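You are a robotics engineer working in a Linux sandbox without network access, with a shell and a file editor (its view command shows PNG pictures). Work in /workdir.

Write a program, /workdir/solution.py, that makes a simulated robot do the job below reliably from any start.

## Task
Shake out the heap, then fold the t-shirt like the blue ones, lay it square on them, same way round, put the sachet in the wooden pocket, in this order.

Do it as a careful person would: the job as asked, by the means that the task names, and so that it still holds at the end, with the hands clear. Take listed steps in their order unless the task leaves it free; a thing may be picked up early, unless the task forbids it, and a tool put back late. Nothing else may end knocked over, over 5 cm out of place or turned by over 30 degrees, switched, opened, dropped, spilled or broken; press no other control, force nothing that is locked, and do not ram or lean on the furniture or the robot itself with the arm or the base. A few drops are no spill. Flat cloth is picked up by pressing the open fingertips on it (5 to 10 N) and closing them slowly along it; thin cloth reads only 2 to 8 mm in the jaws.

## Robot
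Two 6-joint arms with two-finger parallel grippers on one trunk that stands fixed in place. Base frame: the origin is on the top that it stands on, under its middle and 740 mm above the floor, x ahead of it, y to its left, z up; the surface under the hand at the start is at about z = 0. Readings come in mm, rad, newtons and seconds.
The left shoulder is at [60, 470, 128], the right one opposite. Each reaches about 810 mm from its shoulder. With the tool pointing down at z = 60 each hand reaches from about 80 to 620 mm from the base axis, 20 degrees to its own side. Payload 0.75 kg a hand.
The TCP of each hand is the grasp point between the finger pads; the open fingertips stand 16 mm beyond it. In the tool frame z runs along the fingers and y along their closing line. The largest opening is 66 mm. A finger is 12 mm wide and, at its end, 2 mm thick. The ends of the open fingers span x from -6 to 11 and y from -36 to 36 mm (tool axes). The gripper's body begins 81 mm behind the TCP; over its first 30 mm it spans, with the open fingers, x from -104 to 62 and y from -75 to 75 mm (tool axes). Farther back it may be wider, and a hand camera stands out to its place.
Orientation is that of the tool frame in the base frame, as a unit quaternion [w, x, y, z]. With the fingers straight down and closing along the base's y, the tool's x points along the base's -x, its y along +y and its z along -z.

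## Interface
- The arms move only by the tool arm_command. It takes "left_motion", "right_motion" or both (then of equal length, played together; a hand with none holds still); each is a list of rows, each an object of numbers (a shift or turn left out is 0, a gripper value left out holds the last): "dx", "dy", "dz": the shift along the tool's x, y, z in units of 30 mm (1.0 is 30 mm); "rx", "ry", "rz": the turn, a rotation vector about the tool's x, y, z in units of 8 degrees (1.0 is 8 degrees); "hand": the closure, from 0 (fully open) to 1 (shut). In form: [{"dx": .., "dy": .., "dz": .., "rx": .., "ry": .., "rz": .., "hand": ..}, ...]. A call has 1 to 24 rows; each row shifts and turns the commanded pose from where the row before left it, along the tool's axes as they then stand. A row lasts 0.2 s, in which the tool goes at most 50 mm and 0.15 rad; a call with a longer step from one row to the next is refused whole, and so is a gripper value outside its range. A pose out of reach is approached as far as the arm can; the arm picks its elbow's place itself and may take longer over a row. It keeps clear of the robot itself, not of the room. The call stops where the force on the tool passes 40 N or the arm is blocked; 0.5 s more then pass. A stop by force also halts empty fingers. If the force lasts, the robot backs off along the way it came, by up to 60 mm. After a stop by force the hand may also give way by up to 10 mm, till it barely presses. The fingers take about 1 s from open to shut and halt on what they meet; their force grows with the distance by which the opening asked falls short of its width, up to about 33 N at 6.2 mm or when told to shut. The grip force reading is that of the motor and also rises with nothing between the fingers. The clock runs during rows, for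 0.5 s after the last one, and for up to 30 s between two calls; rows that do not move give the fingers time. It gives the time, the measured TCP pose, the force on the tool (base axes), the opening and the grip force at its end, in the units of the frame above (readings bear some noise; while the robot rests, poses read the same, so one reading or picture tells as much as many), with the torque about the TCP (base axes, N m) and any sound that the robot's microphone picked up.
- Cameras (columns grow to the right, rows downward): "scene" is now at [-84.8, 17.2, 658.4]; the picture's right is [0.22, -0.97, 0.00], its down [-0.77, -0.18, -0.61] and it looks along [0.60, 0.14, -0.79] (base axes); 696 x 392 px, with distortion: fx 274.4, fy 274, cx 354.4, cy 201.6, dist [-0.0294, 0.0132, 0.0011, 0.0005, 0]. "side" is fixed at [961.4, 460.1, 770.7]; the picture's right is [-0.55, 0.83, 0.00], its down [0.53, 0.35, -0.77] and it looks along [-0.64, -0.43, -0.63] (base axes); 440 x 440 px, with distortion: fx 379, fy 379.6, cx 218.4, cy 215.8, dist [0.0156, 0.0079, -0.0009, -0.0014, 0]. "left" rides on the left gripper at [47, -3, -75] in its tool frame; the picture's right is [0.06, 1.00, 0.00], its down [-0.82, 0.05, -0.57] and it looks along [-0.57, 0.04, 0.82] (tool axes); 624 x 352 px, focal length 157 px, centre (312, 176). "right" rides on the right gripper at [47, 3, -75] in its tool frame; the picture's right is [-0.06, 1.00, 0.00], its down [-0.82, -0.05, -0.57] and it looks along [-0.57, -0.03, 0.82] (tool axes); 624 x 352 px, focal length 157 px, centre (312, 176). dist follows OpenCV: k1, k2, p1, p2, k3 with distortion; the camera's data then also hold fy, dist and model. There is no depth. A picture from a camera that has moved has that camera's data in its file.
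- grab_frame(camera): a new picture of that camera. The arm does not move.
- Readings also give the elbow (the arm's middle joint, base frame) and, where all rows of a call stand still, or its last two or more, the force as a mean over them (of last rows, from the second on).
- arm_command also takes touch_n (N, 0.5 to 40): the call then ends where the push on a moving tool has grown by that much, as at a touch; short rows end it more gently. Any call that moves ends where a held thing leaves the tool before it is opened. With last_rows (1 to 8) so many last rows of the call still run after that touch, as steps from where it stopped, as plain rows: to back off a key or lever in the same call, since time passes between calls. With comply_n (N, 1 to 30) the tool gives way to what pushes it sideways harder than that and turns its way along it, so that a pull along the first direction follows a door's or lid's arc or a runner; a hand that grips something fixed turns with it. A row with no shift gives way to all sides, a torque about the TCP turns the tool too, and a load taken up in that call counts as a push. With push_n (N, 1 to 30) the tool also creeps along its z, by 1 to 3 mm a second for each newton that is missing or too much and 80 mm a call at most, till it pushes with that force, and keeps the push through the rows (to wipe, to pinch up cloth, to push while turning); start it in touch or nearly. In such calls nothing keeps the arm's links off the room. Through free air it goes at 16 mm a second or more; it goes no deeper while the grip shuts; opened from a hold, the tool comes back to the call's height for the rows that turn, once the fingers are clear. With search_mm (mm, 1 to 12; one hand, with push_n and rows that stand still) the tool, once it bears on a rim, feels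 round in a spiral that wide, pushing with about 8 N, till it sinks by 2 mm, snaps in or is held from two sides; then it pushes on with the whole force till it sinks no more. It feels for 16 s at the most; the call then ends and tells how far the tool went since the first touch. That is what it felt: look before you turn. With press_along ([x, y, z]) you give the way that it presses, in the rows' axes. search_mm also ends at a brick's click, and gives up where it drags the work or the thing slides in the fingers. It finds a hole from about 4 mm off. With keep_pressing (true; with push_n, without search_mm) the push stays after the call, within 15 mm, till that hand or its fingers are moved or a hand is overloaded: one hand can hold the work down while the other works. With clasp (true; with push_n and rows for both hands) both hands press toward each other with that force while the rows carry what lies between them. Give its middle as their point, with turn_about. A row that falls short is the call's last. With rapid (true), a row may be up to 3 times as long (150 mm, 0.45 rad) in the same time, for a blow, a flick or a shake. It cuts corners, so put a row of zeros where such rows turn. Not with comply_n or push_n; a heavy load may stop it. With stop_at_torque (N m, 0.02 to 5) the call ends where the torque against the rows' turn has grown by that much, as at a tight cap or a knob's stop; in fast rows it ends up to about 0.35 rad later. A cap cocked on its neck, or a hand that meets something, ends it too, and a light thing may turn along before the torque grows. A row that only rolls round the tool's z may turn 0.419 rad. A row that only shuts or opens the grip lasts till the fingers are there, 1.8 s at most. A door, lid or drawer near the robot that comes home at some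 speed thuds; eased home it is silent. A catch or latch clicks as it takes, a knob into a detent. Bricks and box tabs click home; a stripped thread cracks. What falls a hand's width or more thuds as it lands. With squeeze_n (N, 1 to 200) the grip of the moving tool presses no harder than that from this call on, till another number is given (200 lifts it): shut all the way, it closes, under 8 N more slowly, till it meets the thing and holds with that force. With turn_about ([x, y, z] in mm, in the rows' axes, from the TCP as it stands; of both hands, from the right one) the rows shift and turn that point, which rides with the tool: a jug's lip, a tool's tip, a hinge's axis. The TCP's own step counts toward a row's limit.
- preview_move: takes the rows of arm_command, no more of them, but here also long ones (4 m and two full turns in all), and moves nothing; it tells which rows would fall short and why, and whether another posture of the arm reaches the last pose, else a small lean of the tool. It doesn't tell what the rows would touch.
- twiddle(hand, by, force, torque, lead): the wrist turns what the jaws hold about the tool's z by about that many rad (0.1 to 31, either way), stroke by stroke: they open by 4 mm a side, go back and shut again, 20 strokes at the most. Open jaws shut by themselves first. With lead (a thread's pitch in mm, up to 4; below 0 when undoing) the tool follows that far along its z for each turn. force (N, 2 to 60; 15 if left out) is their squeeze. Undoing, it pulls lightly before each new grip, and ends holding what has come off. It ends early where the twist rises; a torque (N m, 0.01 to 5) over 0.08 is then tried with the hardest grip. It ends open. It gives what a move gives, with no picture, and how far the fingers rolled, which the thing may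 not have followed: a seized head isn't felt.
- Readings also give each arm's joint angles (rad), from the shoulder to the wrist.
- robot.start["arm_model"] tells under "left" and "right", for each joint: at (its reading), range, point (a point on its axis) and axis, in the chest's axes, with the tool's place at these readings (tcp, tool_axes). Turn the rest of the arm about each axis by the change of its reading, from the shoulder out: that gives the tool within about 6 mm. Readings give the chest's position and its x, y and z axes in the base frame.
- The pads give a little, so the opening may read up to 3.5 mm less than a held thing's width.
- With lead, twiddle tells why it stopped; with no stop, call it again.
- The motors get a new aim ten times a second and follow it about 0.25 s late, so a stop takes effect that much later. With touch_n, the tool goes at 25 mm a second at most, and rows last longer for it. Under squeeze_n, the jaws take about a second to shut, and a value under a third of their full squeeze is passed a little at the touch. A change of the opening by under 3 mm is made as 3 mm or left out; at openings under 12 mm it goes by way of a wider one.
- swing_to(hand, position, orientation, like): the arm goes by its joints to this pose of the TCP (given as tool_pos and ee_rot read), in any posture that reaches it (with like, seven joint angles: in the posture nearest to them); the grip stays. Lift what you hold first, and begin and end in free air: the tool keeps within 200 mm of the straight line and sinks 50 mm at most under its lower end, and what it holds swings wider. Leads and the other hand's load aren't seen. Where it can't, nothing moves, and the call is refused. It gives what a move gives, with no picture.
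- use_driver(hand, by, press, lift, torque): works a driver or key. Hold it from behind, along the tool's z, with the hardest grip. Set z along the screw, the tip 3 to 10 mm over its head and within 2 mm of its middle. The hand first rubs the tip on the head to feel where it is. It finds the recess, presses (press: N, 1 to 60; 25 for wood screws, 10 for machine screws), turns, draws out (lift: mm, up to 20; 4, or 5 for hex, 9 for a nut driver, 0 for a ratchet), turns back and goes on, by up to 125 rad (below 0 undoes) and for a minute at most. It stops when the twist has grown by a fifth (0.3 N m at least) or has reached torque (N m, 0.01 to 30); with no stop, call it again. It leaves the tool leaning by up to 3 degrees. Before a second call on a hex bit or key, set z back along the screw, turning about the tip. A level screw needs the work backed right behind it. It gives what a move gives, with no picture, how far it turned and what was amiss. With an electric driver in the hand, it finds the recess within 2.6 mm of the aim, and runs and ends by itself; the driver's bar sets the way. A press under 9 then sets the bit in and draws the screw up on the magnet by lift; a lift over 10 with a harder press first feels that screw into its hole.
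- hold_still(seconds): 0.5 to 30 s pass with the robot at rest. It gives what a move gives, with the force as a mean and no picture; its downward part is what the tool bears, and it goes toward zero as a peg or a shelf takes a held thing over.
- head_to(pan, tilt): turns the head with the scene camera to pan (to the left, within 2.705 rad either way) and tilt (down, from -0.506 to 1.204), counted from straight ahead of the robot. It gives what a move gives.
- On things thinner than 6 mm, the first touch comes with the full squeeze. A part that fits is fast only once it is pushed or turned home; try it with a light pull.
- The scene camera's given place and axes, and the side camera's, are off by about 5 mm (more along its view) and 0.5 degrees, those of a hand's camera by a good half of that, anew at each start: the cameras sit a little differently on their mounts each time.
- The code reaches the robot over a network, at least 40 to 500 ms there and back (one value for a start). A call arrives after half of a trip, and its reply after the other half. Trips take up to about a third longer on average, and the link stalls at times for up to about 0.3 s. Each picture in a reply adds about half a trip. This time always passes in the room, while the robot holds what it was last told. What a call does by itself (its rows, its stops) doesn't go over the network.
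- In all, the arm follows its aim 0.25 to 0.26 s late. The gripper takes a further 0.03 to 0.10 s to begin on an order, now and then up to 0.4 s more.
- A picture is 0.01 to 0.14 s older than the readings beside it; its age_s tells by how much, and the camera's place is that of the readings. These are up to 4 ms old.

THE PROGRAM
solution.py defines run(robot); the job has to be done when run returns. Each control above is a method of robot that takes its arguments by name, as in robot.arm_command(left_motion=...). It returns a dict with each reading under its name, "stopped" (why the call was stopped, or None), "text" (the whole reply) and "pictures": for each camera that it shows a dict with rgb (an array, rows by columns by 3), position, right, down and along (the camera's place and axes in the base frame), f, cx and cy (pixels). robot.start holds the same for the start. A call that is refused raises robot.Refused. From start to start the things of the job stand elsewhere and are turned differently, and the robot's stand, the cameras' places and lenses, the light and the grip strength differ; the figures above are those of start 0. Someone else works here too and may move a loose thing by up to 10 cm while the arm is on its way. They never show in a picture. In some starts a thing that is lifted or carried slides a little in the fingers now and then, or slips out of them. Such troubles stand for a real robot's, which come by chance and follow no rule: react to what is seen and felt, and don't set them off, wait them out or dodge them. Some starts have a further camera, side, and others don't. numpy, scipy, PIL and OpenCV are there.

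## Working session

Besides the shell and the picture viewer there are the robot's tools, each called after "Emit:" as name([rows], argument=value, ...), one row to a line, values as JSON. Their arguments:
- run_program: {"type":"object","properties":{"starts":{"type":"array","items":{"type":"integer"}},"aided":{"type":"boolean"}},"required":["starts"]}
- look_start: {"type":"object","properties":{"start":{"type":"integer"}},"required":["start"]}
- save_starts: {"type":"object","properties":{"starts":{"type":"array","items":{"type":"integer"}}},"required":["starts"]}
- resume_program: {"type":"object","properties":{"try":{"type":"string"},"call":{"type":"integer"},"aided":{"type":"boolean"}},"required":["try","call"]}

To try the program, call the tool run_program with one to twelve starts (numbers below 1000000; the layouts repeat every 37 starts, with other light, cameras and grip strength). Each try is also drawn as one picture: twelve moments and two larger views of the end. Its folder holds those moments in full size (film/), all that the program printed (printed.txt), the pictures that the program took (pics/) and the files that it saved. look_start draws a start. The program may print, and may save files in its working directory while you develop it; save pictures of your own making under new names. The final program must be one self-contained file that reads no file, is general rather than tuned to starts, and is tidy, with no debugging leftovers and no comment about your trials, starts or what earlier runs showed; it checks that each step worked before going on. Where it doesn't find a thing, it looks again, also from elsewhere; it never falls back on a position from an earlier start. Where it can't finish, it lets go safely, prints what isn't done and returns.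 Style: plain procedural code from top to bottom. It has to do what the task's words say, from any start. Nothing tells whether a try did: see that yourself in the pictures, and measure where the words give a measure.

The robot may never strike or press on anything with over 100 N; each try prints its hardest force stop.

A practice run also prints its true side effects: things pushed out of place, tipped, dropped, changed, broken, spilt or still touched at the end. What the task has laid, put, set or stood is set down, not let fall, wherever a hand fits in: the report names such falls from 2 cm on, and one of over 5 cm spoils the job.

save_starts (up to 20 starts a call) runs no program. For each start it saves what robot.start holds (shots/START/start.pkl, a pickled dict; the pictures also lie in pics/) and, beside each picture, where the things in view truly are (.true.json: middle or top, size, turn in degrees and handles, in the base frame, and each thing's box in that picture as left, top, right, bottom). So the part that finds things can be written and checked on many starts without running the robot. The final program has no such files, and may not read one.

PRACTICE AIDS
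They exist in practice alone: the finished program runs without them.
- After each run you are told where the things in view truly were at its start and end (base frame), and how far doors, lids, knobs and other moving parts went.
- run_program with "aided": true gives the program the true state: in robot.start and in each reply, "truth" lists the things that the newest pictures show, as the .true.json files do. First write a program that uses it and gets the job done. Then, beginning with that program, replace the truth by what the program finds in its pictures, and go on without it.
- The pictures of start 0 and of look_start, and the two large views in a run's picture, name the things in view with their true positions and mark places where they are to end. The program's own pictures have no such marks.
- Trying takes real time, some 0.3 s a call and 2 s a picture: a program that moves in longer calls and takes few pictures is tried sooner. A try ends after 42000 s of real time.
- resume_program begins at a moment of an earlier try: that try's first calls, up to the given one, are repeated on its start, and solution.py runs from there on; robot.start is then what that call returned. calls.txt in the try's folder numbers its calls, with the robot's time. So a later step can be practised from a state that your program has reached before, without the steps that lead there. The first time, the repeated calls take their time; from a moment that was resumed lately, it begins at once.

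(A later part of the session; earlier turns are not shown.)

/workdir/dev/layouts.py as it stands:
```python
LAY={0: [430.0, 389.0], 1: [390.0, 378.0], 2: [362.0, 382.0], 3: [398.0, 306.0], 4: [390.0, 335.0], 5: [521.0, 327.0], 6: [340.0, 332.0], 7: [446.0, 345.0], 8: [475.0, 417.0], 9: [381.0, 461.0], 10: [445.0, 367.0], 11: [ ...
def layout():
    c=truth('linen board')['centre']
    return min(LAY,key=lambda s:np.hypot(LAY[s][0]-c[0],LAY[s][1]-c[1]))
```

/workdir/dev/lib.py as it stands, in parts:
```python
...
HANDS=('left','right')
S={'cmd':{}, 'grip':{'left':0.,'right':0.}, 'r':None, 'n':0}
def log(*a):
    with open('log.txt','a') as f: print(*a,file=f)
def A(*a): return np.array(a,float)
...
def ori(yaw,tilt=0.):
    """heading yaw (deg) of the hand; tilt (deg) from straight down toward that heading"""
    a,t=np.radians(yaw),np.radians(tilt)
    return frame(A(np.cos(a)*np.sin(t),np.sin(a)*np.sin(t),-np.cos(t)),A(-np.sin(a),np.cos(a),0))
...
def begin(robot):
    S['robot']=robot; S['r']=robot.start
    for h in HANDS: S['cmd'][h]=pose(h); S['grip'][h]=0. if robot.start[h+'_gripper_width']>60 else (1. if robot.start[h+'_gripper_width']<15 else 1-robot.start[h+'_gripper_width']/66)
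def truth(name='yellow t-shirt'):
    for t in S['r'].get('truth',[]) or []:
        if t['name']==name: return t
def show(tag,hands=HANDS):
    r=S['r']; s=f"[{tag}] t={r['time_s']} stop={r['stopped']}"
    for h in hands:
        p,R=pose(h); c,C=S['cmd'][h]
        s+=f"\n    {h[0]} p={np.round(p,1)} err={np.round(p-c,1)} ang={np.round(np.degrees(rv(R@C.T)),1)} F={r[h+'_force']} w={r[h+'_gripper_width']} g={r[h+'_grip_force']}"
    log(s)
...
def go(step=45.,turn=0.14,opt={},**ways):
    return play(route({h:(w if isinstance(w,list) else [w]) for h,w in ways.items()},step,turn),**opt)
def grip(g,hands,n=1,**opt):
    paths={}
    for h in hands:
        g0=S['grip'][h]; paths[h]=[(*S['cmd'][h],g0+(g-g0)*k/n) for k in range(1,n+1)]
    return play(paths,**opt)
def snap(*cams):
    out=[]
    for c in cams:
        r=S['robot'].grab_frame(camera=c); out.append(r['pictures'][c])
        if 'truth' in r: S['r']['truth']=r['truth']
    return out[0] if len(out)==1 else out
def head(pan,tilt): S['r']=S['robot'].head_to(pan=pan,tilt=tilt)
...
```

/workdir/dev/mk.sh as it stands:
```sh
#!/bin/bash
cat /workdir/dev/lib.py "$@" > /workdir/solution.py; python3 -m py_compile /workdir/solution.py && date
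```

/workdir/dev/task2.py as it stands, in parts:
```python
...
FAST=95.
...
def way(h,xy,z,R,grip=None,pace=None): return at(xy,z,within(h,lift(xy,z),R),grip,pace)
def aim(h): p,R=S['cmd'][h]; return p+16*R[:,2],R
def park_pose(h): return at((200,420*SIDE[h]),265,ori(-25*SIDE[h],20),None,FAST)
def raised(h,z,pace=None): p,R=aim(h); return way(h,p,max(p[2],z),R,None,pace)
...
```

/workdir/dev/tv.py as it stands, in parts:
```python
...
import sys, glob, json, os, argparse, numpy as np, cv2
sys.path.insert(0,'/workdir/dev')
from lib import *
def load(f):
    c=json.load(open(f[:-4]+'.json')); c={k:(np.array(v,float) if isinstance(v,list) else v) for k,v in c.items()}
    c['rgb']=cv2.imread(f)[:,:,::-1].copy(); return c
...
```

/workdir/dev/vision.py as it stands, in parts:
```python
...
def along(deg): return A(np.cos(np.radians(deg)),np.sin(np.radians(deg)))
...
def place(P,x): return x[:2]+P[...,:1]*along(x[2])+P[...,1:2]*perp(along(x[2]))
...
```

View /workdir/view/a.png

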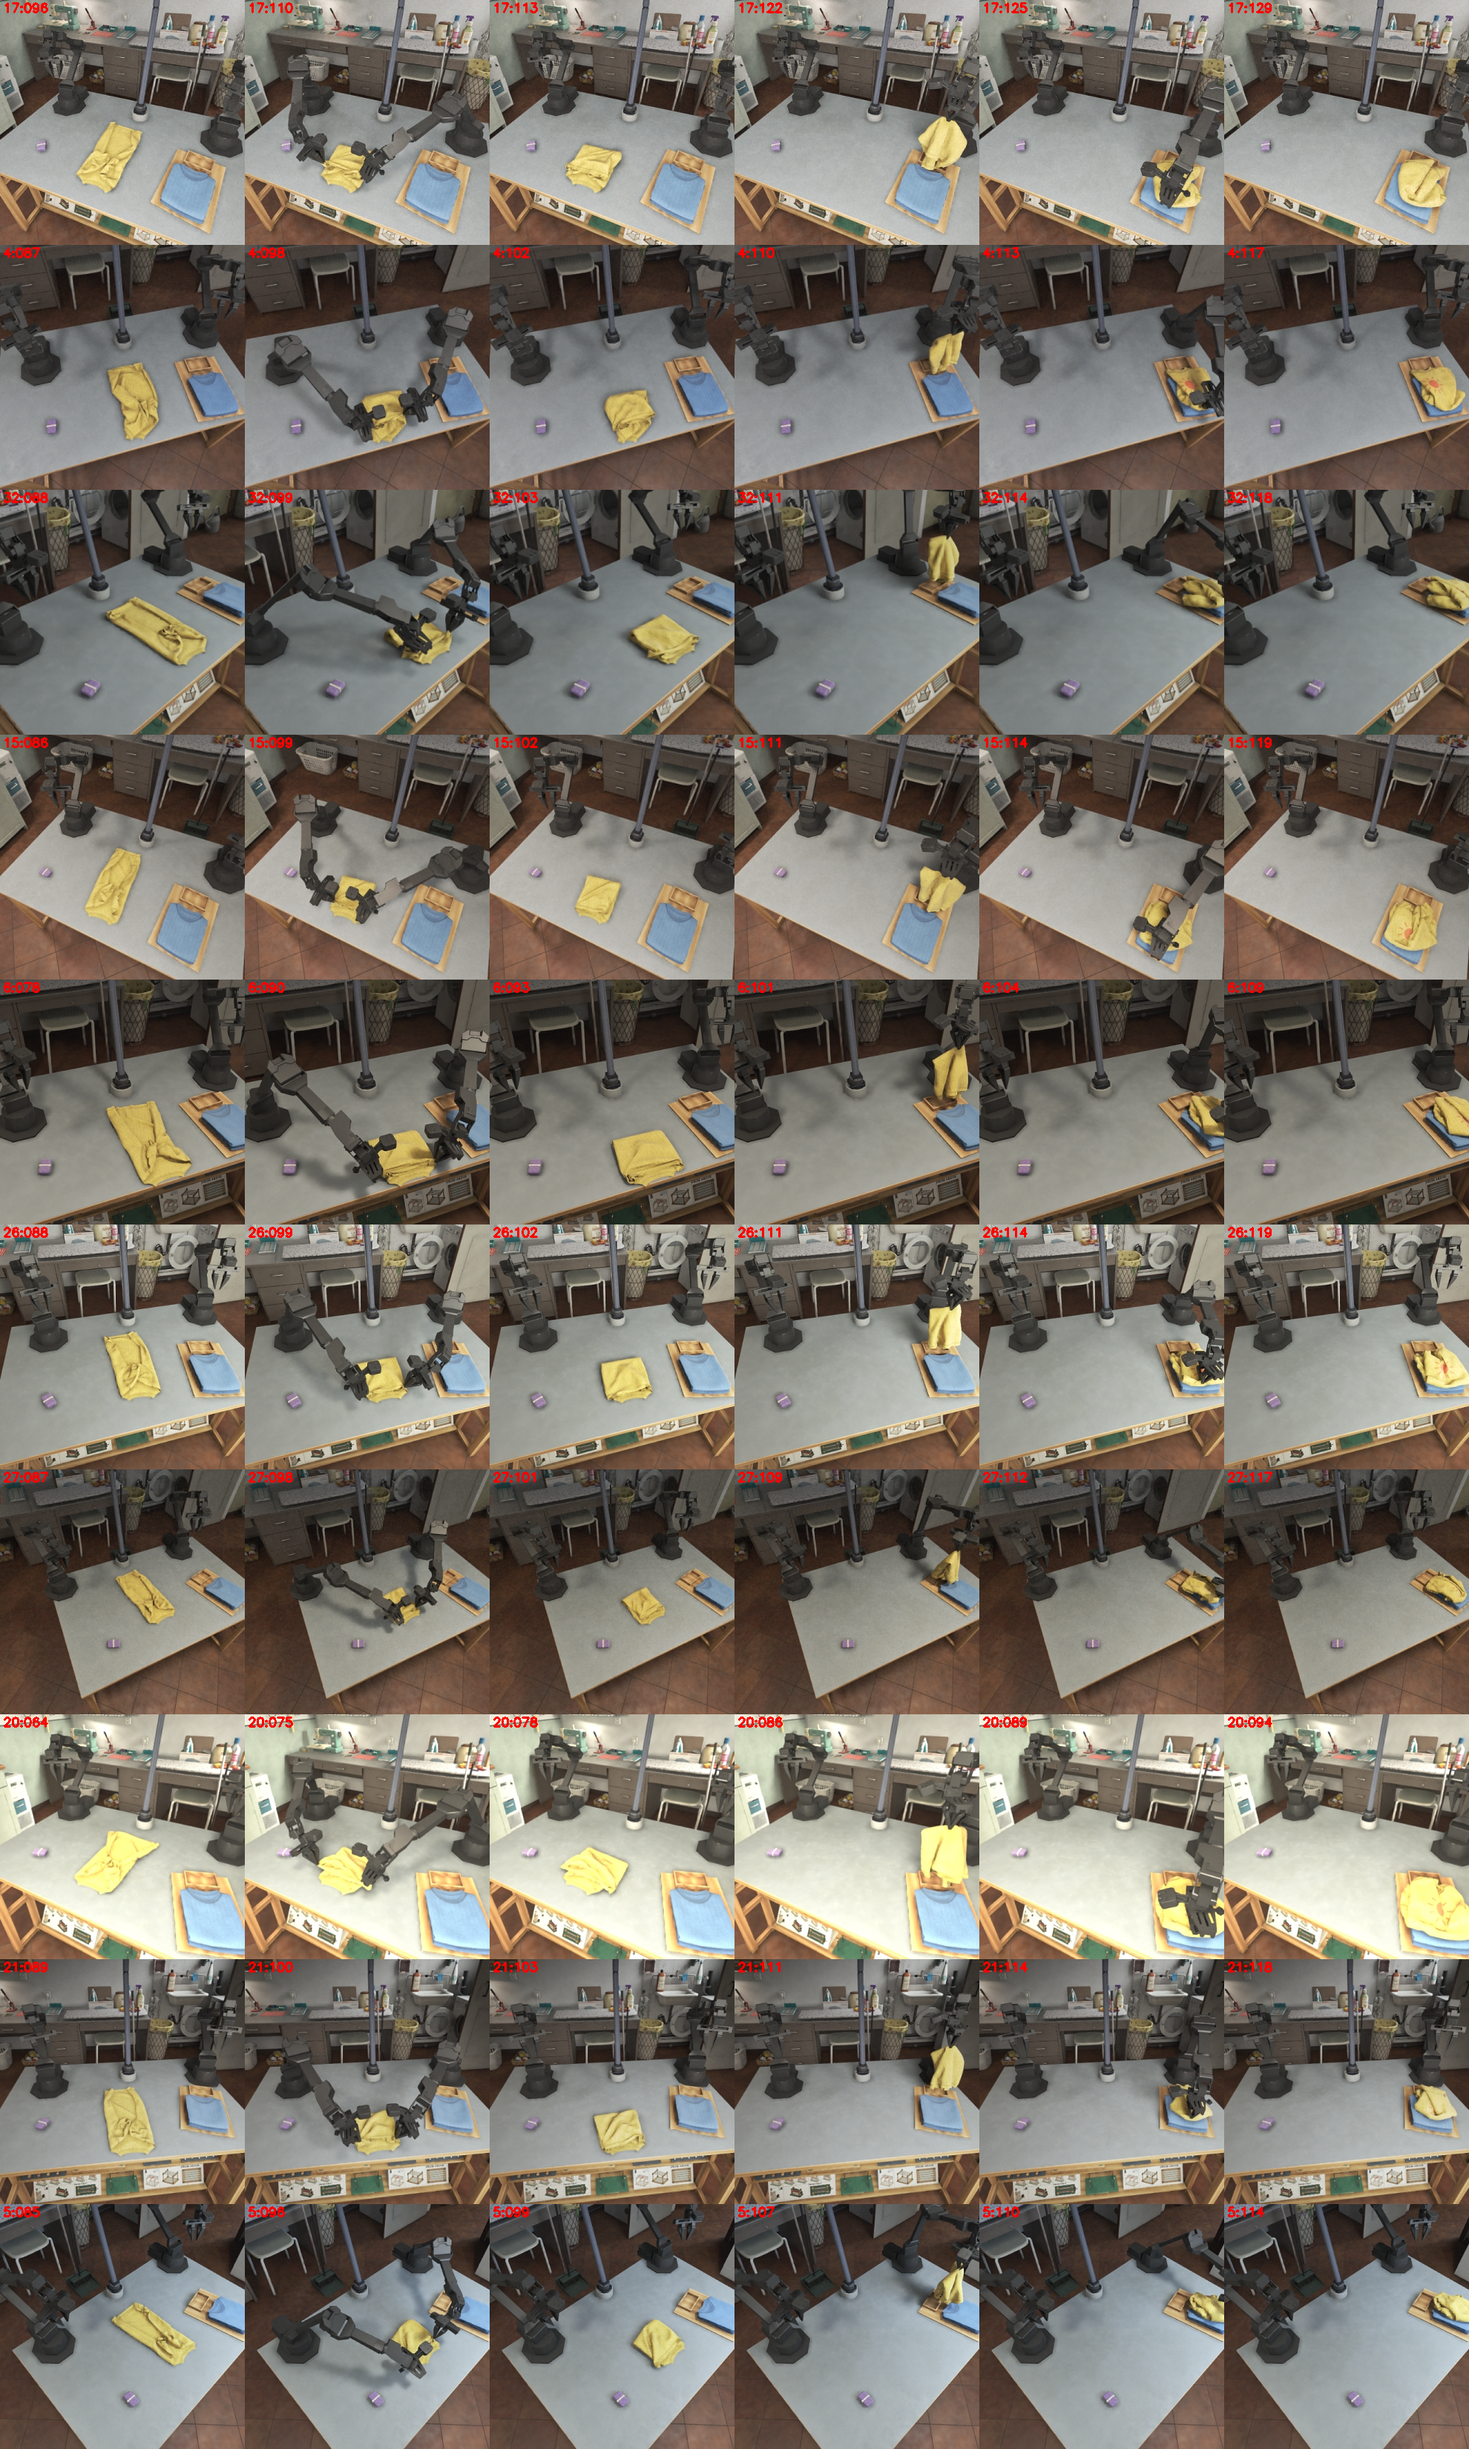

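```bash
cd /workdir && for s in 17 4 32 15 6 26 27 9 20 21 5 30; do echo "--- $s $(head -1 runs/010_start$s/log.txt)"; grep -E "^==|truth|MISSED|STOPPED|packet|strip|Error" runs/010_start$s/log.txt | sed -e 's/corners.*//' -e 's/\.0//g' | cut -c1-190 | tail -n +3 | head -18; done; python3 -c "
import json;t=json.load(open('shots/0/pics/000_scene.true.json'))
for x in t['things']: print(x)"
```

```text
--- 17 layout 17 {'pics': 1}
   truth top 32 own [[127, -192, 11], [129, 121, 9], [447, 136, 8], [436, -184, 7]] neck [556, -30, 2] open 0.93 
== free_sleeves 55.3
   MISSED
   truth top 27 own [[127, -194, 10], [132, 122, 10], [441, 140, 4], [434, -188, 4]] neck [552, -30, 2] open 0.94 
== fold_sleeves 74.8
   truth top 43 own [[124, -112, 8], [151, 106, 14], [447, -17, 15], [426, -89, 16]] neck [542, -32, 2] open 0.57 
== fold_
   STOPPED stopped in row 4 (left hand): the force on the tool passed its limit at 43 N (the readings are from after the stop) (hand on the other arm); the commanded pose is now the measured
   truth top 42 own [[126, -113, 10], [159, 0, 16], [445, -16, 16], [426, -89, 16]] neck [542, -32, 2] open 0.54 
== hem 127.4
strip [(20, 95, 101), (80, 102, 102), (140, 105, 101), (200, 97, 96), (260, 90, 87), (320, 92, 93), (380, 92, 95)] ext [   0. -102.] [415. 105.]
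   truth top 54 own [[496, -131, 23], [495, 29, 14], [447, -16, 17], [427, -90, 12]] neck [542, -31, 2] open 0.3 
== carry 148.7 [421.98747981 336.52489135  -8.10731133]
packet length 223 width 196 mid 3 slopes -0.125 -003
   truth top 298 own [[267, 361, 84], [346, 396, 91], [313, 397, 38], [220, 347, 39]] neck [354, 362, 64] open 0.13 
   truth top 100 own [[320, 359, 70], [389, 387, 51], [324, 414, 18], [278, 348, 32]] neck [359, 363, 52] open 0.26 
--- 4 layout 4 {'un': 'B', 'sw6': 25, 'b6': 22}
   truth top 36 own [[141, -192, 12], [141, 116, 13], [435, 142, 7], [438, -195, 1]] neck [567, -34, 2] open 0.94 
== free_sleeves 51.5
   truth top 43 own [[140, -187, 16], [145, 117, 13], [425, 82, 21], [428, -138, 15]] neck [562, -36, 2] open 0.78 
== fold_sleeves 69.2
   truth top 43 own [[176, -187, 13], [178, 78, 13], [432, -25, 8], [424, -20, 27]] neck [546, -112, 2] open 0.53 
== fold_
   truth top 42 own [[182, -64, 8], [177, 61, 11], [423, -18, 8], [416, -12, 27]] neck [539, -110, 2] open 0.47 
== hem 114.8
strip [(20, 42, 73), (80, 95, 102), (140, 104, 106), (200, 106, 99), (260, 102, 81), (320, 78, 87), (380, 57, 97)] ext [  17. -108.] [413. 106.]
   truth top 47 own [[509, -65, 28], [488, 69, 27], [440, -15, 5], [435, -9, 26]] neck [554, -103, 2] open 0.29 
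== carry 136.3 [425.74480503 328.10715753  -2.20364873]
packet length 226 width 208 mid -2 slopes -0.12 044
   truth top 302 own [[333, 290, 53], [364, 380, 129], [304, 388, 65], [335, 355, 156]] neck [283, 349, 42] open 0.11 
   truth top 105 own [[342, 284, 57], [447, 398, 55], [333, 425, 47], [409, 362, 51]] neck [304, 317, 35] open 0.28 
--- 32 layout 32 {'un': 'C', 'uend': 95, 's2': 'hem', 'b6': 40}
   truth top 36 own [[131, -160, 6], [135, 155, 11], [441, 167, 1], [444, -185, 1]] neck [559, -1, 2] open 0.94 
== free_sleeves 45.9
   truth top 36 own [[139, -170, 7], [152, 146, 12], [443, 178, 1], [452, -206, 2]] neck [564, -22, 2] open 0.92 
== fold_sleeves 64.3
   truth top 37 own [[185, -161, 5], [149, 120, 16], [430, 37, 19], [452, -2, 16]] neck [565, -22, 2] open 0.62 
== fold_
   truth top 36 own [[187, -95, 30], [154, 52, 25], [428, 41, 20], [446, 0, 16]] neck [563, -22, 2] open 0.57 
== hem 116
strip [(20, 92, 94), (80, 103, 108), (140, 104, 102), (200, 103, 99), (260, 100, 99), (320, 96, 99), (380, 97, 99)] ext [   7. -110.] [434. 105.]
   truth top 47 own [[494, -118, 7], [555, 65, 4], [431, 45, 12], [444, 2, 16]] neck [559, -19, 2] open 0.29 
== carry 136.9 [453.34488426 372.95164968   0.70897141]
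packet length 213 width 205 mid 2 slopes -013 -0.18
   truth top 292 own [[288, 326, 106], [347, 410, 61], [299, 460, 46], [362, 361, 189]] neck [378, 362, 82] open 0.12 
   truth top 108 own [[394, 267, 50], [376, 427, 51], [339, 459, 21], [467, 372, 65]] neck [392, 372, 51] open 0.29 
--- 15 layout 15 {'un': '-', 'cu': 45, 'sw3': 0, 'sw2': 0, 'sw5': 0, 'pics': 1}
   truth top 29 own [[125, -187, 14], [134, 108, 8], [431, 122, 6], [443, -192, 1]] neck [554, -31, 2] open 0.94 
== fold_sleeves 50.8
   truth top 39 own [[123, -118, 7], [167, 110, 7], [437, -1, 11], [436, -72, 26]] neck [552, -36, 2] open 0.57 
== fold_
   truth top 39 own [[130, -95, 7], [158, -47, 13], [424, -7, 11], [428, -81, 26]] neck [545, -33, 2] open 0.51 
== hem 95.5
strip [(20, 78, 80), (80, 88, 86), (140, 89, 89), (200, 87, 94), (260, 88, 92), (320, 90, 88), (380, 93, 85)] ext [-10. -94.] [424.  93.]
   truth top 46 own [[532, -74, 19], [499, -30, 6], [420, -7, 10], [429, -81, 19]] neck [540, -32, 2] open 0.26 
== carry 112.1 [443.8427464  327.68145121  -3.45378769]
packet length 222 width 178 mid -3 slopes 049 0.109
   truth top 301 own [[321, 305, 80], [323, 412, 72], [256, 386, 58], [311, 323, 195]] neck [350, 353, 96] open 0.12 
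   truth top 101 own [[364, 284, 67], [367, 420, 51], [306, 384, 59], [445, 291, 74]] neck [387, 365, 51] open 0.27 
--- 6 layout 6 {'uz': 90, 'cu': 45, 'b6': 22, 'drag': 45}
   truth top 31 own [[96, -178, 11], [101, 140, 10], [404, 146, 8], [403, -188, 1]] neck [527, -22, 2] open 0.95 
== free_sleeves 50.7
   truth top 46 own [[104, -176, 11], [112, 144, 9], [407, 102, 6], [408, -180, 1]] neck [520, -15, 2] open 0.83 
== fold_sleeves 65.2
   truth top 40 own [[106, -86, 7], [127, 96, 17], [402, 27, 27], [389, -37, 26]] neck [526, -16, 2] open 0.55 
== fold_
   MISSED
   truth top 40 own [[105, -75, 9], [127, 86, 16], [401, 27, 27], [389, -38, 26]] neck [526, -16, 2] open 0.55 
== hem 102.7
strip [(20, 110, 111), (80, 111, 110), (140, 104, 107), (200, 94, 100), (260, 91, 97), (320, 94, 89), (380, 114, 88)] ext [   9. -111.] [443. 115.]
   truth top 37 own [[522, -104, 19], [523, 76, 5], [405, 30, 23], [393, -41, 23]] neck [526, -15, 2] open 0.31 
== carry 121.8 [389.62117216 3357317876   4.12087162]
packet length 224 width 223 mid 4 slopes 072 -057
   truth top 305 own [[260, 314, 53], [219, 403, 86], [251, 380, 185], [262, 313, 179]] neck [289, 362, 84] open 0.11 
   truth top 107 own [[270, 306, 46], [316, 427, 24], [351, 403, 67], [368, 317, 64]] neck [317, 385, 51] open 0.27 
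--- 26 layout 26 {'un': 'B', 'uz': 55, 's2': 'hem', 'b2': 15, 'sw6': 25, 'p6': 22, 'p7': 18}
   truth top 34 own [[132, -237, 9], [135, 81, 3], [445, 97, 3], [431, -231, 1]] neck [556, -80, 2] open 0.93 
== free_sleeves 46.7
   truth top 46 own [[133, -238, 8], [135, 80, 8], [426, 48, 17], [417, -196, 21]] neck [553, -81, 2] open 0.81 
== fold_sleeves 64.3
   truth top 42 own [[158, -230, 9], [133, 9, 11], [427, -99, 8], [416, -60, 26]] neck [552, -88, 2] open 0.59 
== fold_
   truth top 43 own [[149, -150, 26], [144, -36, 15], [421, -96, 8], [410, -56, 28]] neck [549, -89, 2] open 0.56 
== hem 110.1
strip [(20, 93, 107), (80, 100, 103), (140, 105, 99), (200, 104, 94), (260, 98, 95), (320, 93, 96), (380, 86, 94)] ext [  -9. -107.] [427. 106.]
   truth top 42 own [[537, -152, 12], [542, -29, 7], [435, -97, 8], [424, -54, 18]] neck [560, -81, 2] open 0.3 
== carry 127.5 [5123923135 273.96361966  -9.85412093]
packet length 219 width 206 mid -6 slopes -067 -033
   truth top 299 own [[376, 224, 68], [399, 362, 77], [409, 279, 199], [407, 322, 214]] neck [419, 315, 87] open 0.12 
   truth top 106 own [[413, 215, 54], [447, 376, 59], [523, 257, 82], [551, 298, 63]] neck [442, 285, 61] open 0.27 
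--- 27 layout 27 {'b2': 15, 'b3': 15, 'b4': 14, 'b5': 18, 'drag': 0, 'n2': 0}
   truth top 34 own [[125, -156, 4], [131, 151, 11], [431, 178, 8], [437, -161, 1]] neck [554, 15, 2] open 0.91 
== free_sleeves 47.5
   truth top 34 own [[131, -159, 5], [132, 153, 10], [437, 182, 8], [456, -142, 1]] neck [552, 16, 2] open 0.88 
== fold_sleeves 65
   truth top 40 own [[136, -80, 8], [142, 118, 14], [434, 40, 19], [422, -20, 32]] neck [552, 12, 2] open 0.56 
== fold_
   truth top 37 own [[136, -85, 7], [132, 10, 14], [420, 30, 18], [416, -33, 30]] neck [543, 20, 2] open 0.55 
== hem 115.9
strip [(20, 85, 92), (80, 93, 97), (140, 99, 101), (200, 97, 98), (260, 97, 90), (320, 97, 96), (380, 91, 99)] ext [ -13. -101.] [419.  99.]
   truth top 46 own [[528, -23, 21], [514, 62, 7], [423, 27, 14], [434, -31, 16]] neck [546, 28, 2] open 0.29 
== carry 133.4 [541.56225405 452.35020938  15.89057018]
packet length 223 width 191 mid 0 slopes 003 032
   truth top 292 own [[489, 391, 68], [468, 470, 56], [392, 449, 44], [448, 363, 121]] neck [477, 428, 66] open 0.12 
   truth top 102 own [[515, 408, 51], [469, 486, 51], [401, 511, 49], [517, 370, 51]] neck [474, 448, 51] open 0.26 
--- 9 layout 9 {'un': 'B', 'uend': 80, 'k': 1.05, 'pics': 1, 'sw6': 35, 'b6': 36}
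   truth top 33 own [[132, -156, 10], [129, 157, 11], [433, 168, 8], [441, -170, 1]] neck [558, 13, 2] open 0.92 
== free_sleeves 58.6
   truth top 51 own [[132, -156, 11], [130, 120, 14], [425, 126, 22], [432, -101, 20]] neck [556, 13, 2] open 0.77 
== fold_sleeves 80.6
   truth top 53 own [[154, -84, 9], [199, 133, 12], [429, 23, 40], [432, -17, 23]] neck [517, -10, 2] open 0.45 
== fold_
   STOPPED stopped in row 4 (left hand): the force on the tool passed its limit at 48 N (the readings are from after the stop) (hand on the other arm); the commanded pose is now the measured
   truth top 53 own [[157, -91, 9], [209, 57, 20], [429, 22, 40], [431, -17, 23]] neck [516, -10, 2] open 0.43 
== hem 134.4
    x,P=measure_strip(shirt,x); top=P[np.abs(P[:,1])<80,0].max(); line=top-V.get('len',226); G={}; at_v={}
  File "solution.py", line 469, in measure_strip
    P=to_frame(edge,x); log('strip',[(u,round(width_at(P,u)),round(width_at(P*[1,-1],u))) for u in range(20,400,60)],'ext',np.round(P.min(0)),np.round(P.max(0)))
ValueError: zero-size array to reduction operation maximum which has no identity
--- 20 layout 20 {'un': '-', 's2': 'hem', 'in5': 32, 'b5': 30, 'up': 150}
   truth top 29 own [[138, -160, 4], [138, 159, 11], [451, 181, 7], [448, -158, 1]] neck [565, 3, 2] open 0.94 
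== fold_sleeves 46.6
   truth top 44 own [[169, -156, 10], [164, 127, 17], [438, 25, 7], [436, -54, 24]] neck [563, -7, 2] open 0.58 
== fold_
   MISSED
   truth top 44 own [[167, -153, 2], [168, 139, 21], [436, 27, 7], [435, -54, 25]] neck [563, -7, 2] open 0.59 
== hem 78
strip [(20, 130, 149), (80, 129, 135), (140, 112, 106), (200, 98, 96), (260, 91, 92), (320, 92, 92), (380, 88, 92)] ext [   4. -155.] [429. 138.]
   truth top 57 own [[501, -141, 13], [549, 117, 12], [438, 35, 8], [444, -52, 18]] neck [566, -13, 2] open 0.35 
== carry 92.9 None
packet length 223 width 241 mid 7 slopes 077 -0.319
   truth top 297 own [[408, 346, 74], [359, 479, 78], [381, 410, 186], [384, 359, 165]] neck [441, 405, 84] open 0.13 
   truth top 109 own [[452, 353, 52], [394, 494, 42], [489, 462, 71], [493, 365, 65]] neck [443, 415, 51] open 0.3 
--- 21 layout 21 {'un': 'C', 'uz': 90, 'uend': 85, 'tense': 3, 'flat': 0.2, 'p7': 45, 'p6': 45}
   truth top 32 own [[126, -213, 2], [128, 105, 7], [437, 113, 12], [421, -227, 9]] neck [556, -52, 2] open 0.95 
== free_sleeves 50.6
   truth top 28 own [[136, -217, 2], [141, 108, 2], [445, 128, 7], [424, -234, 10]] neck [557, -54, 2] open 0.92 
== fold_sleeves 70.3
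   truth top 38 own [[129, -155, 10], [137, 40, 10], [450, -40, 17], [418, -61, 14]] neck [560, -57, 2] open 0.6 
== fold_
   truth top 37 own [[142, -97, 8], [139, -23, 6], [438, -37, 18], [408, -61, 13]] neck [553, -54, 2] open 0.56 
== hem 119.7
strip [(20, 85, 91), (80, 97, 97), (140, 103, 105), (200, 103, 102), (260, 100, 98), (320, 94, 94), (380, 92, 93)] ext [  -2. -105.] [435. 104.]
   truth top 48 own [[540, -69, 5], [528, 21, 9], [432, -35, 16], [405, -64, 13]] neck [544, -46, 2] open 0.28 
== carry 138.9 [374.67806436 335.71131397 -17.15081703]
packet length 229 width 195 mid -3 slopes -045 0.171
   truth top 306 own [[259, 305, 54], [272, 442, 70], [221, 413, 74], [269, 357, 214]] neck [321, 375, 103] open 0.13 
   truth top 108 own [[246, 308, 47], [302, 439, 23], [259, 385, 69], [384, 341, 65]] neck [330, 379, 51] open 0.24 
--- 5 layout 5 {'uz': 50, 'b2': 26, 'n2': 2, 'b3': 26, 'k': 0.88, 'z6': 20}
   truth top 37 own [[139, -203, 4], [135, 108, 7], [441, 122, 4], [435, -210, 1]] neck [563, -31, 2] open 0.92 
== free_sleeves 51.7
   truth top 40 own [[141, -205, 3], [136, 110, 5], [438, 121, 6], [459, -192, 1]] neck [558, -31, 2] open 0.88 
== fold_sleeves 69.8
   truth top 42 own [[142, -129, 16], [174, 115, 4], [447, -6, 19], [420, -87, 22]] neck [556, -17, 2] open 0.57 
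== fold_
   STOPPED stopped in row 4 (left hand): the force on the tool passed its limit at 48 N (the readings are from after the stop) (hand on the other arm); the commanded pose is now the measured
   truth top 42 own [[139, -127, 18], [187, 4, 20], [445, -5, 19], [420, -88, 23]] neck [556, -17, 2] open 0.53 
== hem 110.6
strip [(20, 92, 104), (80, 106, 104), (140, 105, 100), (200, 95, 96), (260, 90, 92), (320, 89, 89), (380, 91, 90)] ext [  -3. -105.] [429. 106.]
   truth top 45 own [[536, -133, 17], [501, 15, 10], [446, -10, 16], [428, -94, 19]] neck [556, -18, 2] open 0.29 
== carry 133.9 [566.82301883 339.11525202  11225319 ]
packet length 217 width 203 mid -1 slopes 003 -027
   truth top 286 own [[443, 271, 59], [434, 365, 83], [450, 331, 162], [438, 249, 109]] neck [468, 316, 52] open 0.12 
   truth top 106 own [[470, 282, 51], [511, 410, 67], [559, 361, 58], [486, 266, 70]] neck [471, 319, 51] open 0.25 
--- 30 layout 30 {'un': 'B'}
   truth top 33 own [[106, -89, 10], [111, 214, 11], [462, 223, 1], [401, -83, 14]] neck [531, 72, 2] open 0.93 
== free_sleeves 54.1
   truth top 45 own [[106, -90, 9], [110, 212, 11], [465, 200, 20], [393, -51, 17]] neck [527, 73, 2] open 0.8 
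== fold_sleeves 71.8
   truth top 37 own [[104, -34, 18], [119, 179, 12], [395, 105, 26], [398, 107, 17]] neck [528, 83, 2] open 0.62 
== fold_
   truth top 37 own [[108, 21, 11], [120, 123, 16], [392, 103, 25], [395, 105, 16]] neck [527, 83, 2] open 0.59 
== hem 118.4
strip [(20, 102, 102), (80, 106, 104), (140, 106, 105), (200, 100, 105), (260, 99, 102), (320, 102, 101), (380, 103, 98)] ext [  -7. -106.] [425. 109.]
   STOPPED None ['left hand out of reach, approached as far as the arm can: row 2 (row 2: joint 6 at its end (1 is at the shoulder); short by 9 mm and 0 rad)']
   STOPPED None ["left hand out of reach, approached as far as the arm can: row 3 (row 3: the arm can't take that pose from this posture; short by 13 mm and 0.105 rad)"]
{'name': 'yellow t-shirt', 'centre': [409.0, 130.0, 32.0], 'corners': [[323.0, 195.0, 2.0], [455.0, 17.0, 3.0], [495.0, 57.0, 4.0], [389.0, 255.0, 8.0]], 'top_z': 111.0, 'own_corners': [[487.0, 116.0, 1.0], [415.0, 125.0, 1.0], [383.0, 237.0, 1.0], [445.0, 42.0, 1.0]], 'lies_open': 0.21, 'neck': [333.0, 171.0, 5.0], 'box': [314, 170, 395, 223]}
{'name': 'sachet', 'centre': [519.0, -330.0, 11.0], 'size': [64.0, 42.0, 22.0], 'yaw': -72.0, 'tilt': 0, 'foot_top_z': [0.0, 22.0], 'box': [499, 190, 524, 205]}
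{'name': 'wooden pocket', 'top': [304.0, 418.0, 8.0], 'size': [116.0, 68.0], 'yaw': 77.0}
{'name': 'folded blue t-shirt', 'centre': [477.0, 376.0, 39.0], 'size': [189.0, 229.0, 21.0], 'yaw': 78.0, 'tilt': 0, 'foot_top_z': [29.0, 50.0], 'box': [246, 138, 323, 193]}
{'name': 'linen board', 'centre': [430.0, 389.0, 13.0], 'size': [230.0, 340.0, 26.0], 'yaw': 77.0, 'tilt': 0, 'foot_top_z': [0.0, 26.0], 'box': [215, 153, 335, 235]}
{'name': 'folded blue t-shirt', 'centre': [477.0, 386.0, 18.0], 'size': [189.0, 229.0, 21.0], 'yaw': 77.0, 'tilt': 0, 'foot_top_z': [6.0, 30.0], 'box': [248, 154, 324, 197]}
```

```bash
cd /workdir && cat > dev/crop.py <<'E'
"""crop.py out size file[:x,y,z,half] ... : crops about a base-frame point (or the yellow blob), enlarged"""
import sys; sys.path.insert(0,'/workdir/dev')
from tv import *
out,size=sys.argv[1],int(sys.argv[2]); ims=[]
for a in sys.argv[3:]:
    f=glob.glob(a)[0]; c=load(f); im=c['rgb']; h=cv2.cvtColor(im,cv2.COLOR_RGB2HSV)
    m=((h[...,0]>20)&(h[...,0]<36)&(h[...,1]>95)&(h[...,2]>50)).astype(np.uint8); m=cv2.morphologyEx(m,cv2.MORPH_OPEN,np.ones((5,5)))
    n,l,st,ce=cv2.connectedComponentsWithStats(m); k=1+st[1:,4].argmax() if n>1 else 0; x,y,w,hh=st[k,:4]; r=int(max(w,hh)*0.62+6); cx,cy=x+w//2,y+hh//2
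    im=np.pad(im,((r,r),(r,r),(0,0)))[cy:cy+2*r,cx:cx+2*r]
    im=cv2.resize(im,(size,size),interpolation=cv2.INTER_CUBIC)[:,:,::-1].copy()
    cv2.putText(im,f.split('start')[-1].replace('/pics/',':')[:-4],(4,16),0,0.55,(0,0,255),2); ims.append(im)
k=max(1,2000//size); k=min(k,len(ims))
while len(ims)%k: ims.append(ims[0]*0)
cv2.imwrite(out,np.vstack([np.hstack(ims[i:i+k]) for i in range(0,len(ims),k)]))
E
r=runs/010_start; python3 dev/crop.py view/a.png 400 ${r}17/pics/036_scene.png ${r}26/pics/034_scene.png ${r}6/pics/067_scene.png ${r}26/pics/067_scene.png ${r}30/pics/068_scene.png ${r}6/pics/078_side.png ${r}6/pics/093_side.png ${r}26/pics/088_side.png ${r}26/pics/102_side.png ${r}26/pics/111_side.png ${r}20/pics/086_side.png ${r}6/pics/101_side.png ${r}32/pics/111_side.png ${r}17/pics/122_side.png ${r}15/pics/102_side.png
```

```text
(no output)
```

View /workdir/view/a.png

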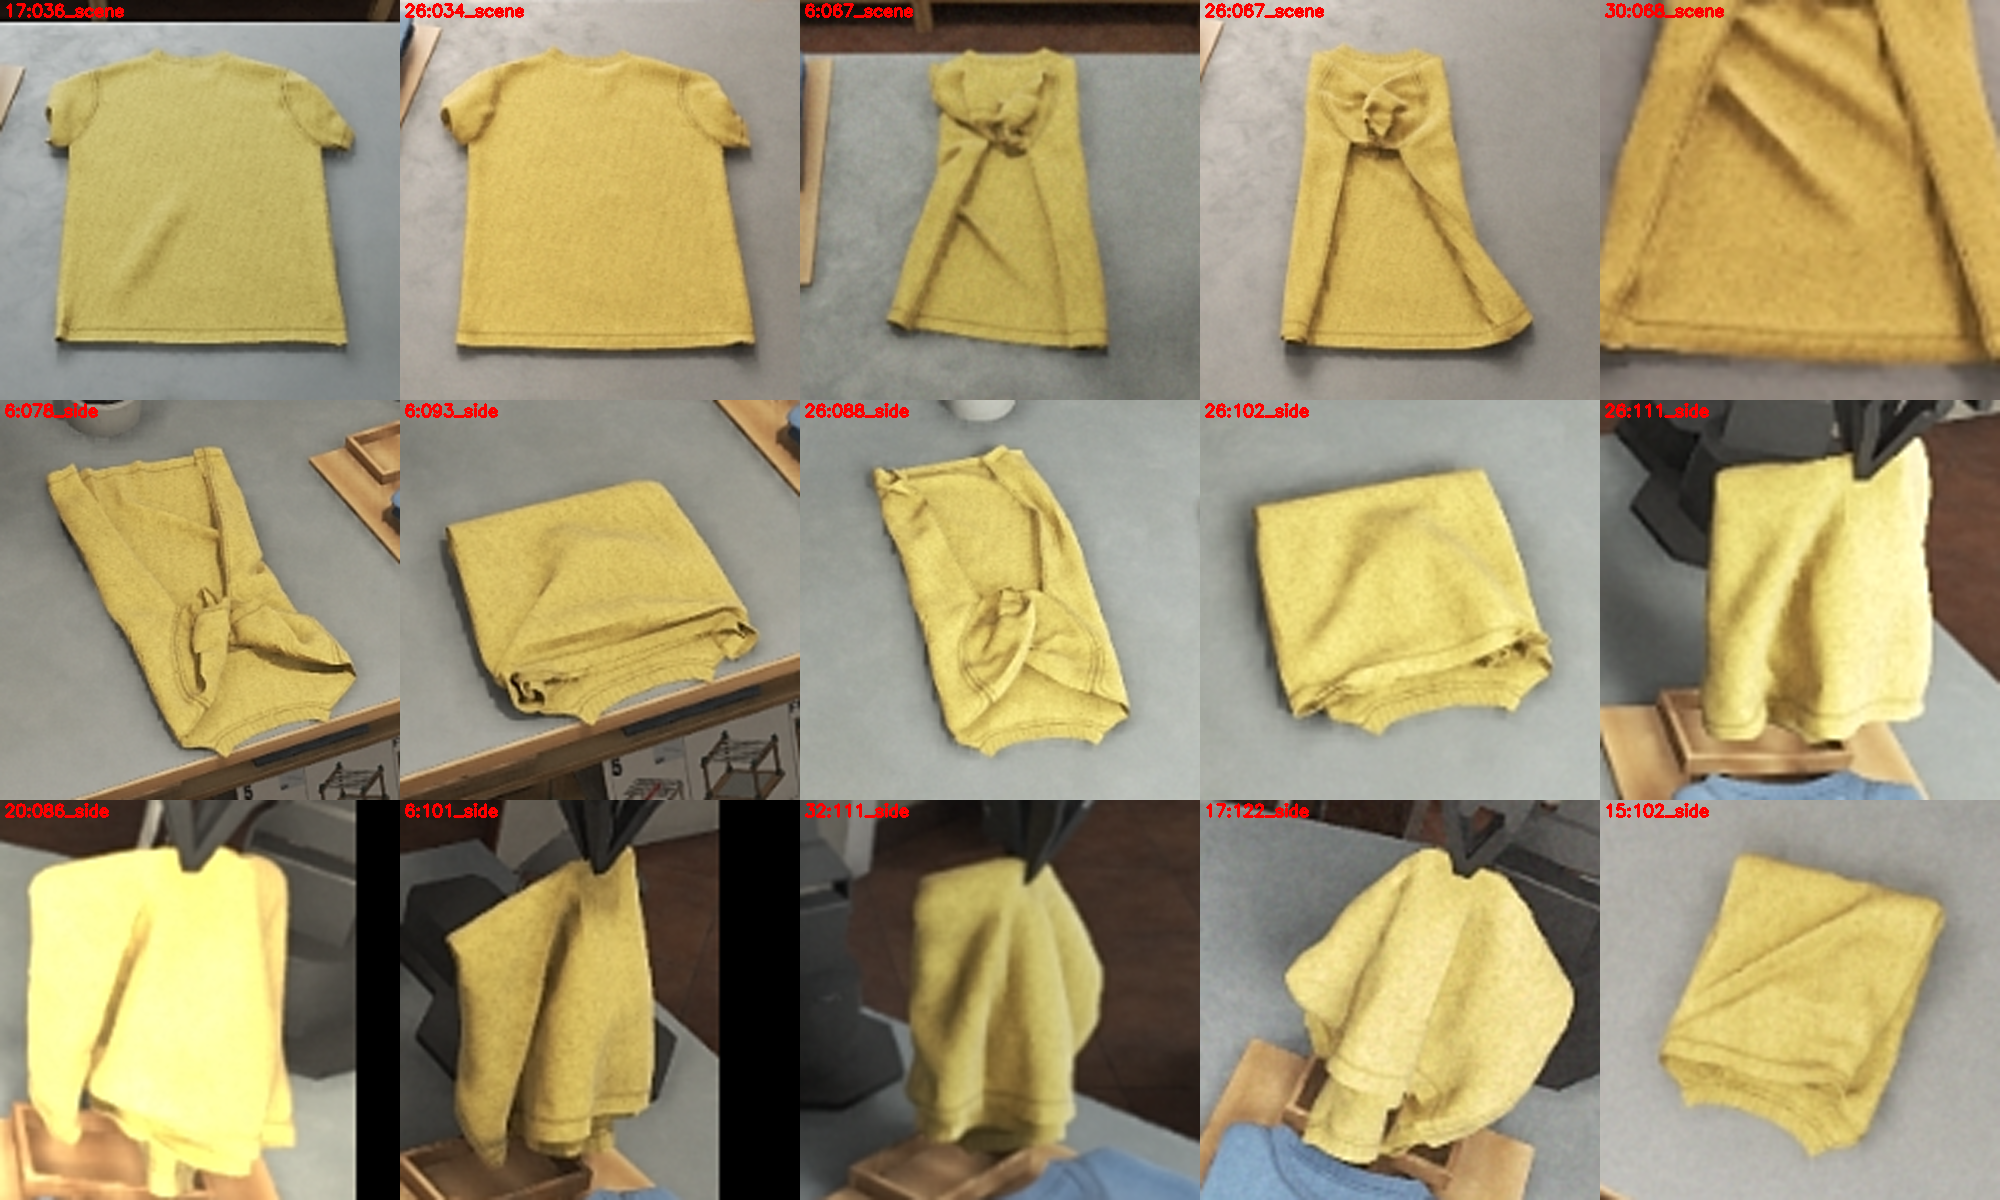

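```bash
cd /workdir
cat > dev/eb.py <<'E'
def board():
    snap('scene'); t=truth('linen board'); b=[x for x in S['r']['truth'] if 'blue' in x['name']]
    log('   board',t['centre'],t['yaw'],[(x['centre'],x['yaw']) for x in b]); return A(*t['centre'][:2],t['yaw']-90)
def shove(x,spot,normal,direction,dist,tilt,z,free=22,turn=0):
    """open fingers, from `free` mm before spot, push along direction"""
    h='left'; R=ori(x[2]+normal,tilt); p=place(A(*spot),x); d=along(x[2]+direction); n=along(x[2]+normal); s=p-free*n
    go(left=[way(h,s,130,R,0.,FAST),way(h,s,z+16,R,0.,30)]); show('above',[h])
    go(left=way(h,s,z-3,R,None,8)); show('down',[h]); snap('left','side')
    go(left=way(h,p+15*n,z-3,R,None,10)); show('first',[h]); board()
    for k in(0.5,1):
        if not go(left=way(h,p+15*n+k*dist*d,z-3,ori(x[2]+normal+k*turn,tilt),None,16)): break
        show('push',[h]); board()
    snap('side'); q=aim(h)[0][:2]-10*n
    go(left=[way(h,q,z+6,R,None,15),way(h,q,140,R,None,50)]); return board()
def job(robot):
    begin(robot); L=layout(); log('layout',L)
    go(**{h:park_pose(h) for h in HANDS}); head(0.3,1.0); x=board()
    if L==32:
        x=shove(x,(20,115),-90,-90,110,15,0); x=shove(x,(20,-115),90,90,110,15,0)
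    if L==26:
        x=shove(x,(80,115),-90,-120,110,15,0); x=shove(x,(-40,-115),90,60,110,15,0)
    if L==5:
        R=ori(x[2],10); p=place(A(-129,0),x)
        go(left=[way('left',p,130,R,0.,FAST),way('left',p,17,R,0.,25)]); show('in',['left']); snap('left','side')
        for u in(-70,-170,-60,20):
            go(left=way('left',place(A(-129+u,0),x),17,R,None,16)); show('pocket',['left']); board()
        go(left=raised('left',140))
    if L==35:
        h='left'; R=ori(x[2],0); p=place(A(-129,-60),x)
        go(left=[way(h,p,130,R,0.4,FAST),way(h,p,14,R,0.4,25)]); snap('left','side'); grip(1.,[h],6); show('grip',[h]); snap('left')
        for d in((-20,-50),(-40,-120),(-20,-50),(0,0)):
            go(left=way(h,p+d,14,R,None,14)); show('rigid',[h]); board()
        grip(0.4,[h],3); go(left=raised('left',140))
    go(left=park_pose('left')); board()
E
python3 - <<'E'
s=open('/workdir/dev/task2.py').read()
open('/workdir/dev/base2.py','w').write(s[:s.index('VAR={')])
E
cat > dev/runner.py <<'E'
def run(robot):
    import traceback
    try: job(robot)
    except Exception: log(traceback.format_exc())
E
dev/mk.sh dev/layouts.py dev/vision.py dev/base2.py dev/eb.py dev/runner.py
```

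```text
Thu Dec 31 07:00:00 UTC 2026
```

Emit:
run_program(starts=[32,26,5,35], aided=true)

```text
start 32: the program ran to its end; ended at 20 s after 28 calls; force stops 0; side effects: linen board was pushed out of place; picture: runs/011_start32/film.png
truly, at the start (base frame, mm): yellow t-shirt middle [434.0, 15.0, 32.0], its own corners (two of the hem, then the upper outer ends) [[513.0, 11.0, 1.0], [440.0, 11.0, 1.0], [396.0, 119.0, 1.0], [480.0, -68.0, 1.0]], the middle of its top edge [353.0, 47.0, 5.0], 21% lying open; sachet middle [429.0, -399.0, 11.0], turned -73.0 degrees; wooden pocket top [287.0, 387.0, 8.0], turned 89.0 degrees; folded blue t-shirt middle [464.0, 381.0, 39.0], turned 89.0 degrees; linen board middle [416.0, 384.0, 13.0], turned 89.0 degrees; folded blue t-shirt middle [463.0, 387.0, 18.0], turned 88.0 degrees
truly, at the end (base frame, mm): yellow t-shirt middle [434.0, 15.0, 32.0], its own corners (two of the hem, then the upper outer ends) [[513.0, 11.0, 1.0], [440.0, 11.0, 1.0], [396.0, 119.0, 1.0], [480.0, -68.0, 1.0]], the middle of its top edge [353.0, 47.0, 5.0], 21% lying open; sachet middle [429.0, -399.0, 11.0], turned -73.0 degrees; wooden pocket top [289.0, 248.0, 8.0], turned 93.0 degrees; folded blue t-shirt middle [467.0, 254.0, 39.0], turned 93.0 degrees; folded blue t-shirt middle [462.0, 257.0, 18.0], turned 92.0 degrees; linen board middle [418.0, 254.0, 13.0], turned 93.0 degrees

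start 26: the program ran to its end; ended at 26 s after 31 calls; force stops 0; side effects: none; picture: runs/011_start26/film.png
truly, at the start (base frame, mm): yellow t-shirt middle [380.0, -37.0, 32.0], its own corners (two of the hem, then the upper outer ends) [[459.0, -40.0, 1.0], [387.0, -41.0, 1.0], [340.0, 66.0, 1.0], [428.0, -119.0, 1.0]], the middle of its top edge [299.0, -7.0, 5.0], 21% lying open; sachet middle [478.0, -470.0, 11.0], turned 25.0 degrees; wooden pocket top [343.0, 308.0, 8.0], turned 78.0 degrees; folded blue t-shirt middle [515.0, 268.0, 39.0], turned 78.0 degrees; linen board middle [469.0, 281.0, 13.0], turned 78.0 degrees; folded blue t-shirt middle [516.0, 277.0, 18.0], turned 77.0 degrees
truly, at the end (base frame, mm): yellow t-shirt middle [423.0, 39.0, 22.0], its own corners (two of the hem, then the upper outer ends) [[496.0, 7.0, 1.0], [441.0, 61.0, 1.0], [424.0, 155.0, 1.0], [458.0, -97.0, 1.0]], the middle of its top edge [310.0, 50.0, 2.0], 31% lying open; sachet middle [478.0, -470.0, 11.0], turned 25.0 degrees; wooden pocket top [364.0, 295.0, 8.0], turned 76.0 degrees; linen board middle [489.0, 263.0, 13.0], turned 76.0 degrees; folded blue t-shirt middle [535.0, 249.0, 39.0], turned 76.0 degrees

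start 5: the program ran to its end; ended at 17 s after 17 calls; force stops 0; side effects: none; picture: runs/011_start5/film.png
truly, at the start (base frame, mm): yellow t-shirt middle [465.0, 34.0, 32.0], its own corners (two of the hem, then the upper outer ends) [[540.0, 60.0, 1.0], [472.0, 33.0, 1.0], [390.0, 116.0, 1.0], [538.0, -25.0, 1.0]], the middle of its top edge [378.0, 33.0, 5.0], 20% lying open; sachet middle [524.0, -381.0, 11.0], turned -3.0 degrees; wooden pocket top [395.0, 301.0, 8.0], turned 102.0 degrees; linen board middle [521.0, 327.0, 13.0], turned 102.0 degrees; folded blue t-shirt middle [569.0, 334.0, 39.0], turned 102.0 degrees; folded blue t-shirt middle [565.0, 333.0, 18.0], turned 101.0 degrees
truly, at the end (base frame, mm): yellow t-shirt middle [465.0, 34.0, 32.0], its own corners (two of the hem, then the upper outer ends) [[540.0, 60.0, 1.0], [472.0, 33.0, 1.0], [390.0, 116.0, 1.0], [538.0, -25.0, 1.0]], the middle of its top edge [378.0, 33.0, 5.0], 20% lying open; sachet middle [524.0, -381.0, 11.0], turned -3.0 degrees; wooden pocket top [379.0, 293.0, 8.0], turned 100.0 degrees; linen board middle [506.0, 316.0, 13.0], turned 100.0 degrees; folded blue t-shirt middle [554.0, 322.0, 39.0], turned 101.0 degrees

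start 35: the program ran to its end; ended at 24 s after 20 calls; force stops 0; side effects: none; picture: runs/011_start35/film.png
truly, at the start (base frame, mm): yellow t-shirt middle [303.0, 134.0, 32.0], its own corners (two of the hem, then the upper outer ends) [[381.0, 116.0, 1.0], [309.0, 129.0, 1.0], [283.0, 242.0, 1.0], [335.0, 45.0, 1.0]], the middle of its top edge [229.0, 179.0, 5.0], 21% lying open; sachet middle [414.0, -302.0, 11.0], turned 66.0 degrees; wooden pocket top [232.0, 458.0, 8.0], turned 101.0 degrees; folded blue t-shirt middle [407.0, 490.0, 39.0], turned 102.0 degrees; linen board middle [359.0, 483.0, 13.0], turned 101.0 degrees; folded blue t-shirt middle [403.0, 489.0, 18.0], turned 100.0 degrees
truly, at the end (base frame, mm): yellow t-shirt middle [303.0, 134.0, 32.0], its own corners (two of the hem, then the upper outer ends) [[381.0, 116.0, 1.0], [309.0, 129.0, 1.0], [278.0, 234.0, 2.0], [335.0, 45.0, 1.0]], the middle of its top edge [229.0, 179.0, 5.0], 21% lying open; sachet middle [414.0, -302.0, 11.0], turned 66.0 degrees; wooden pocket top [233.0, 455.0, 8.0], turned 103.0 degrees; linen board middle [359.0, 484.0, 13.0], turned 103.0 degrees; folded blue t-shirt middle [407.0, 493.0, 39.0], turned 103.0 degrees; folded blue t-shirt middle [403.0, 491.0, 18.0], turned 102.0 degrees
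```

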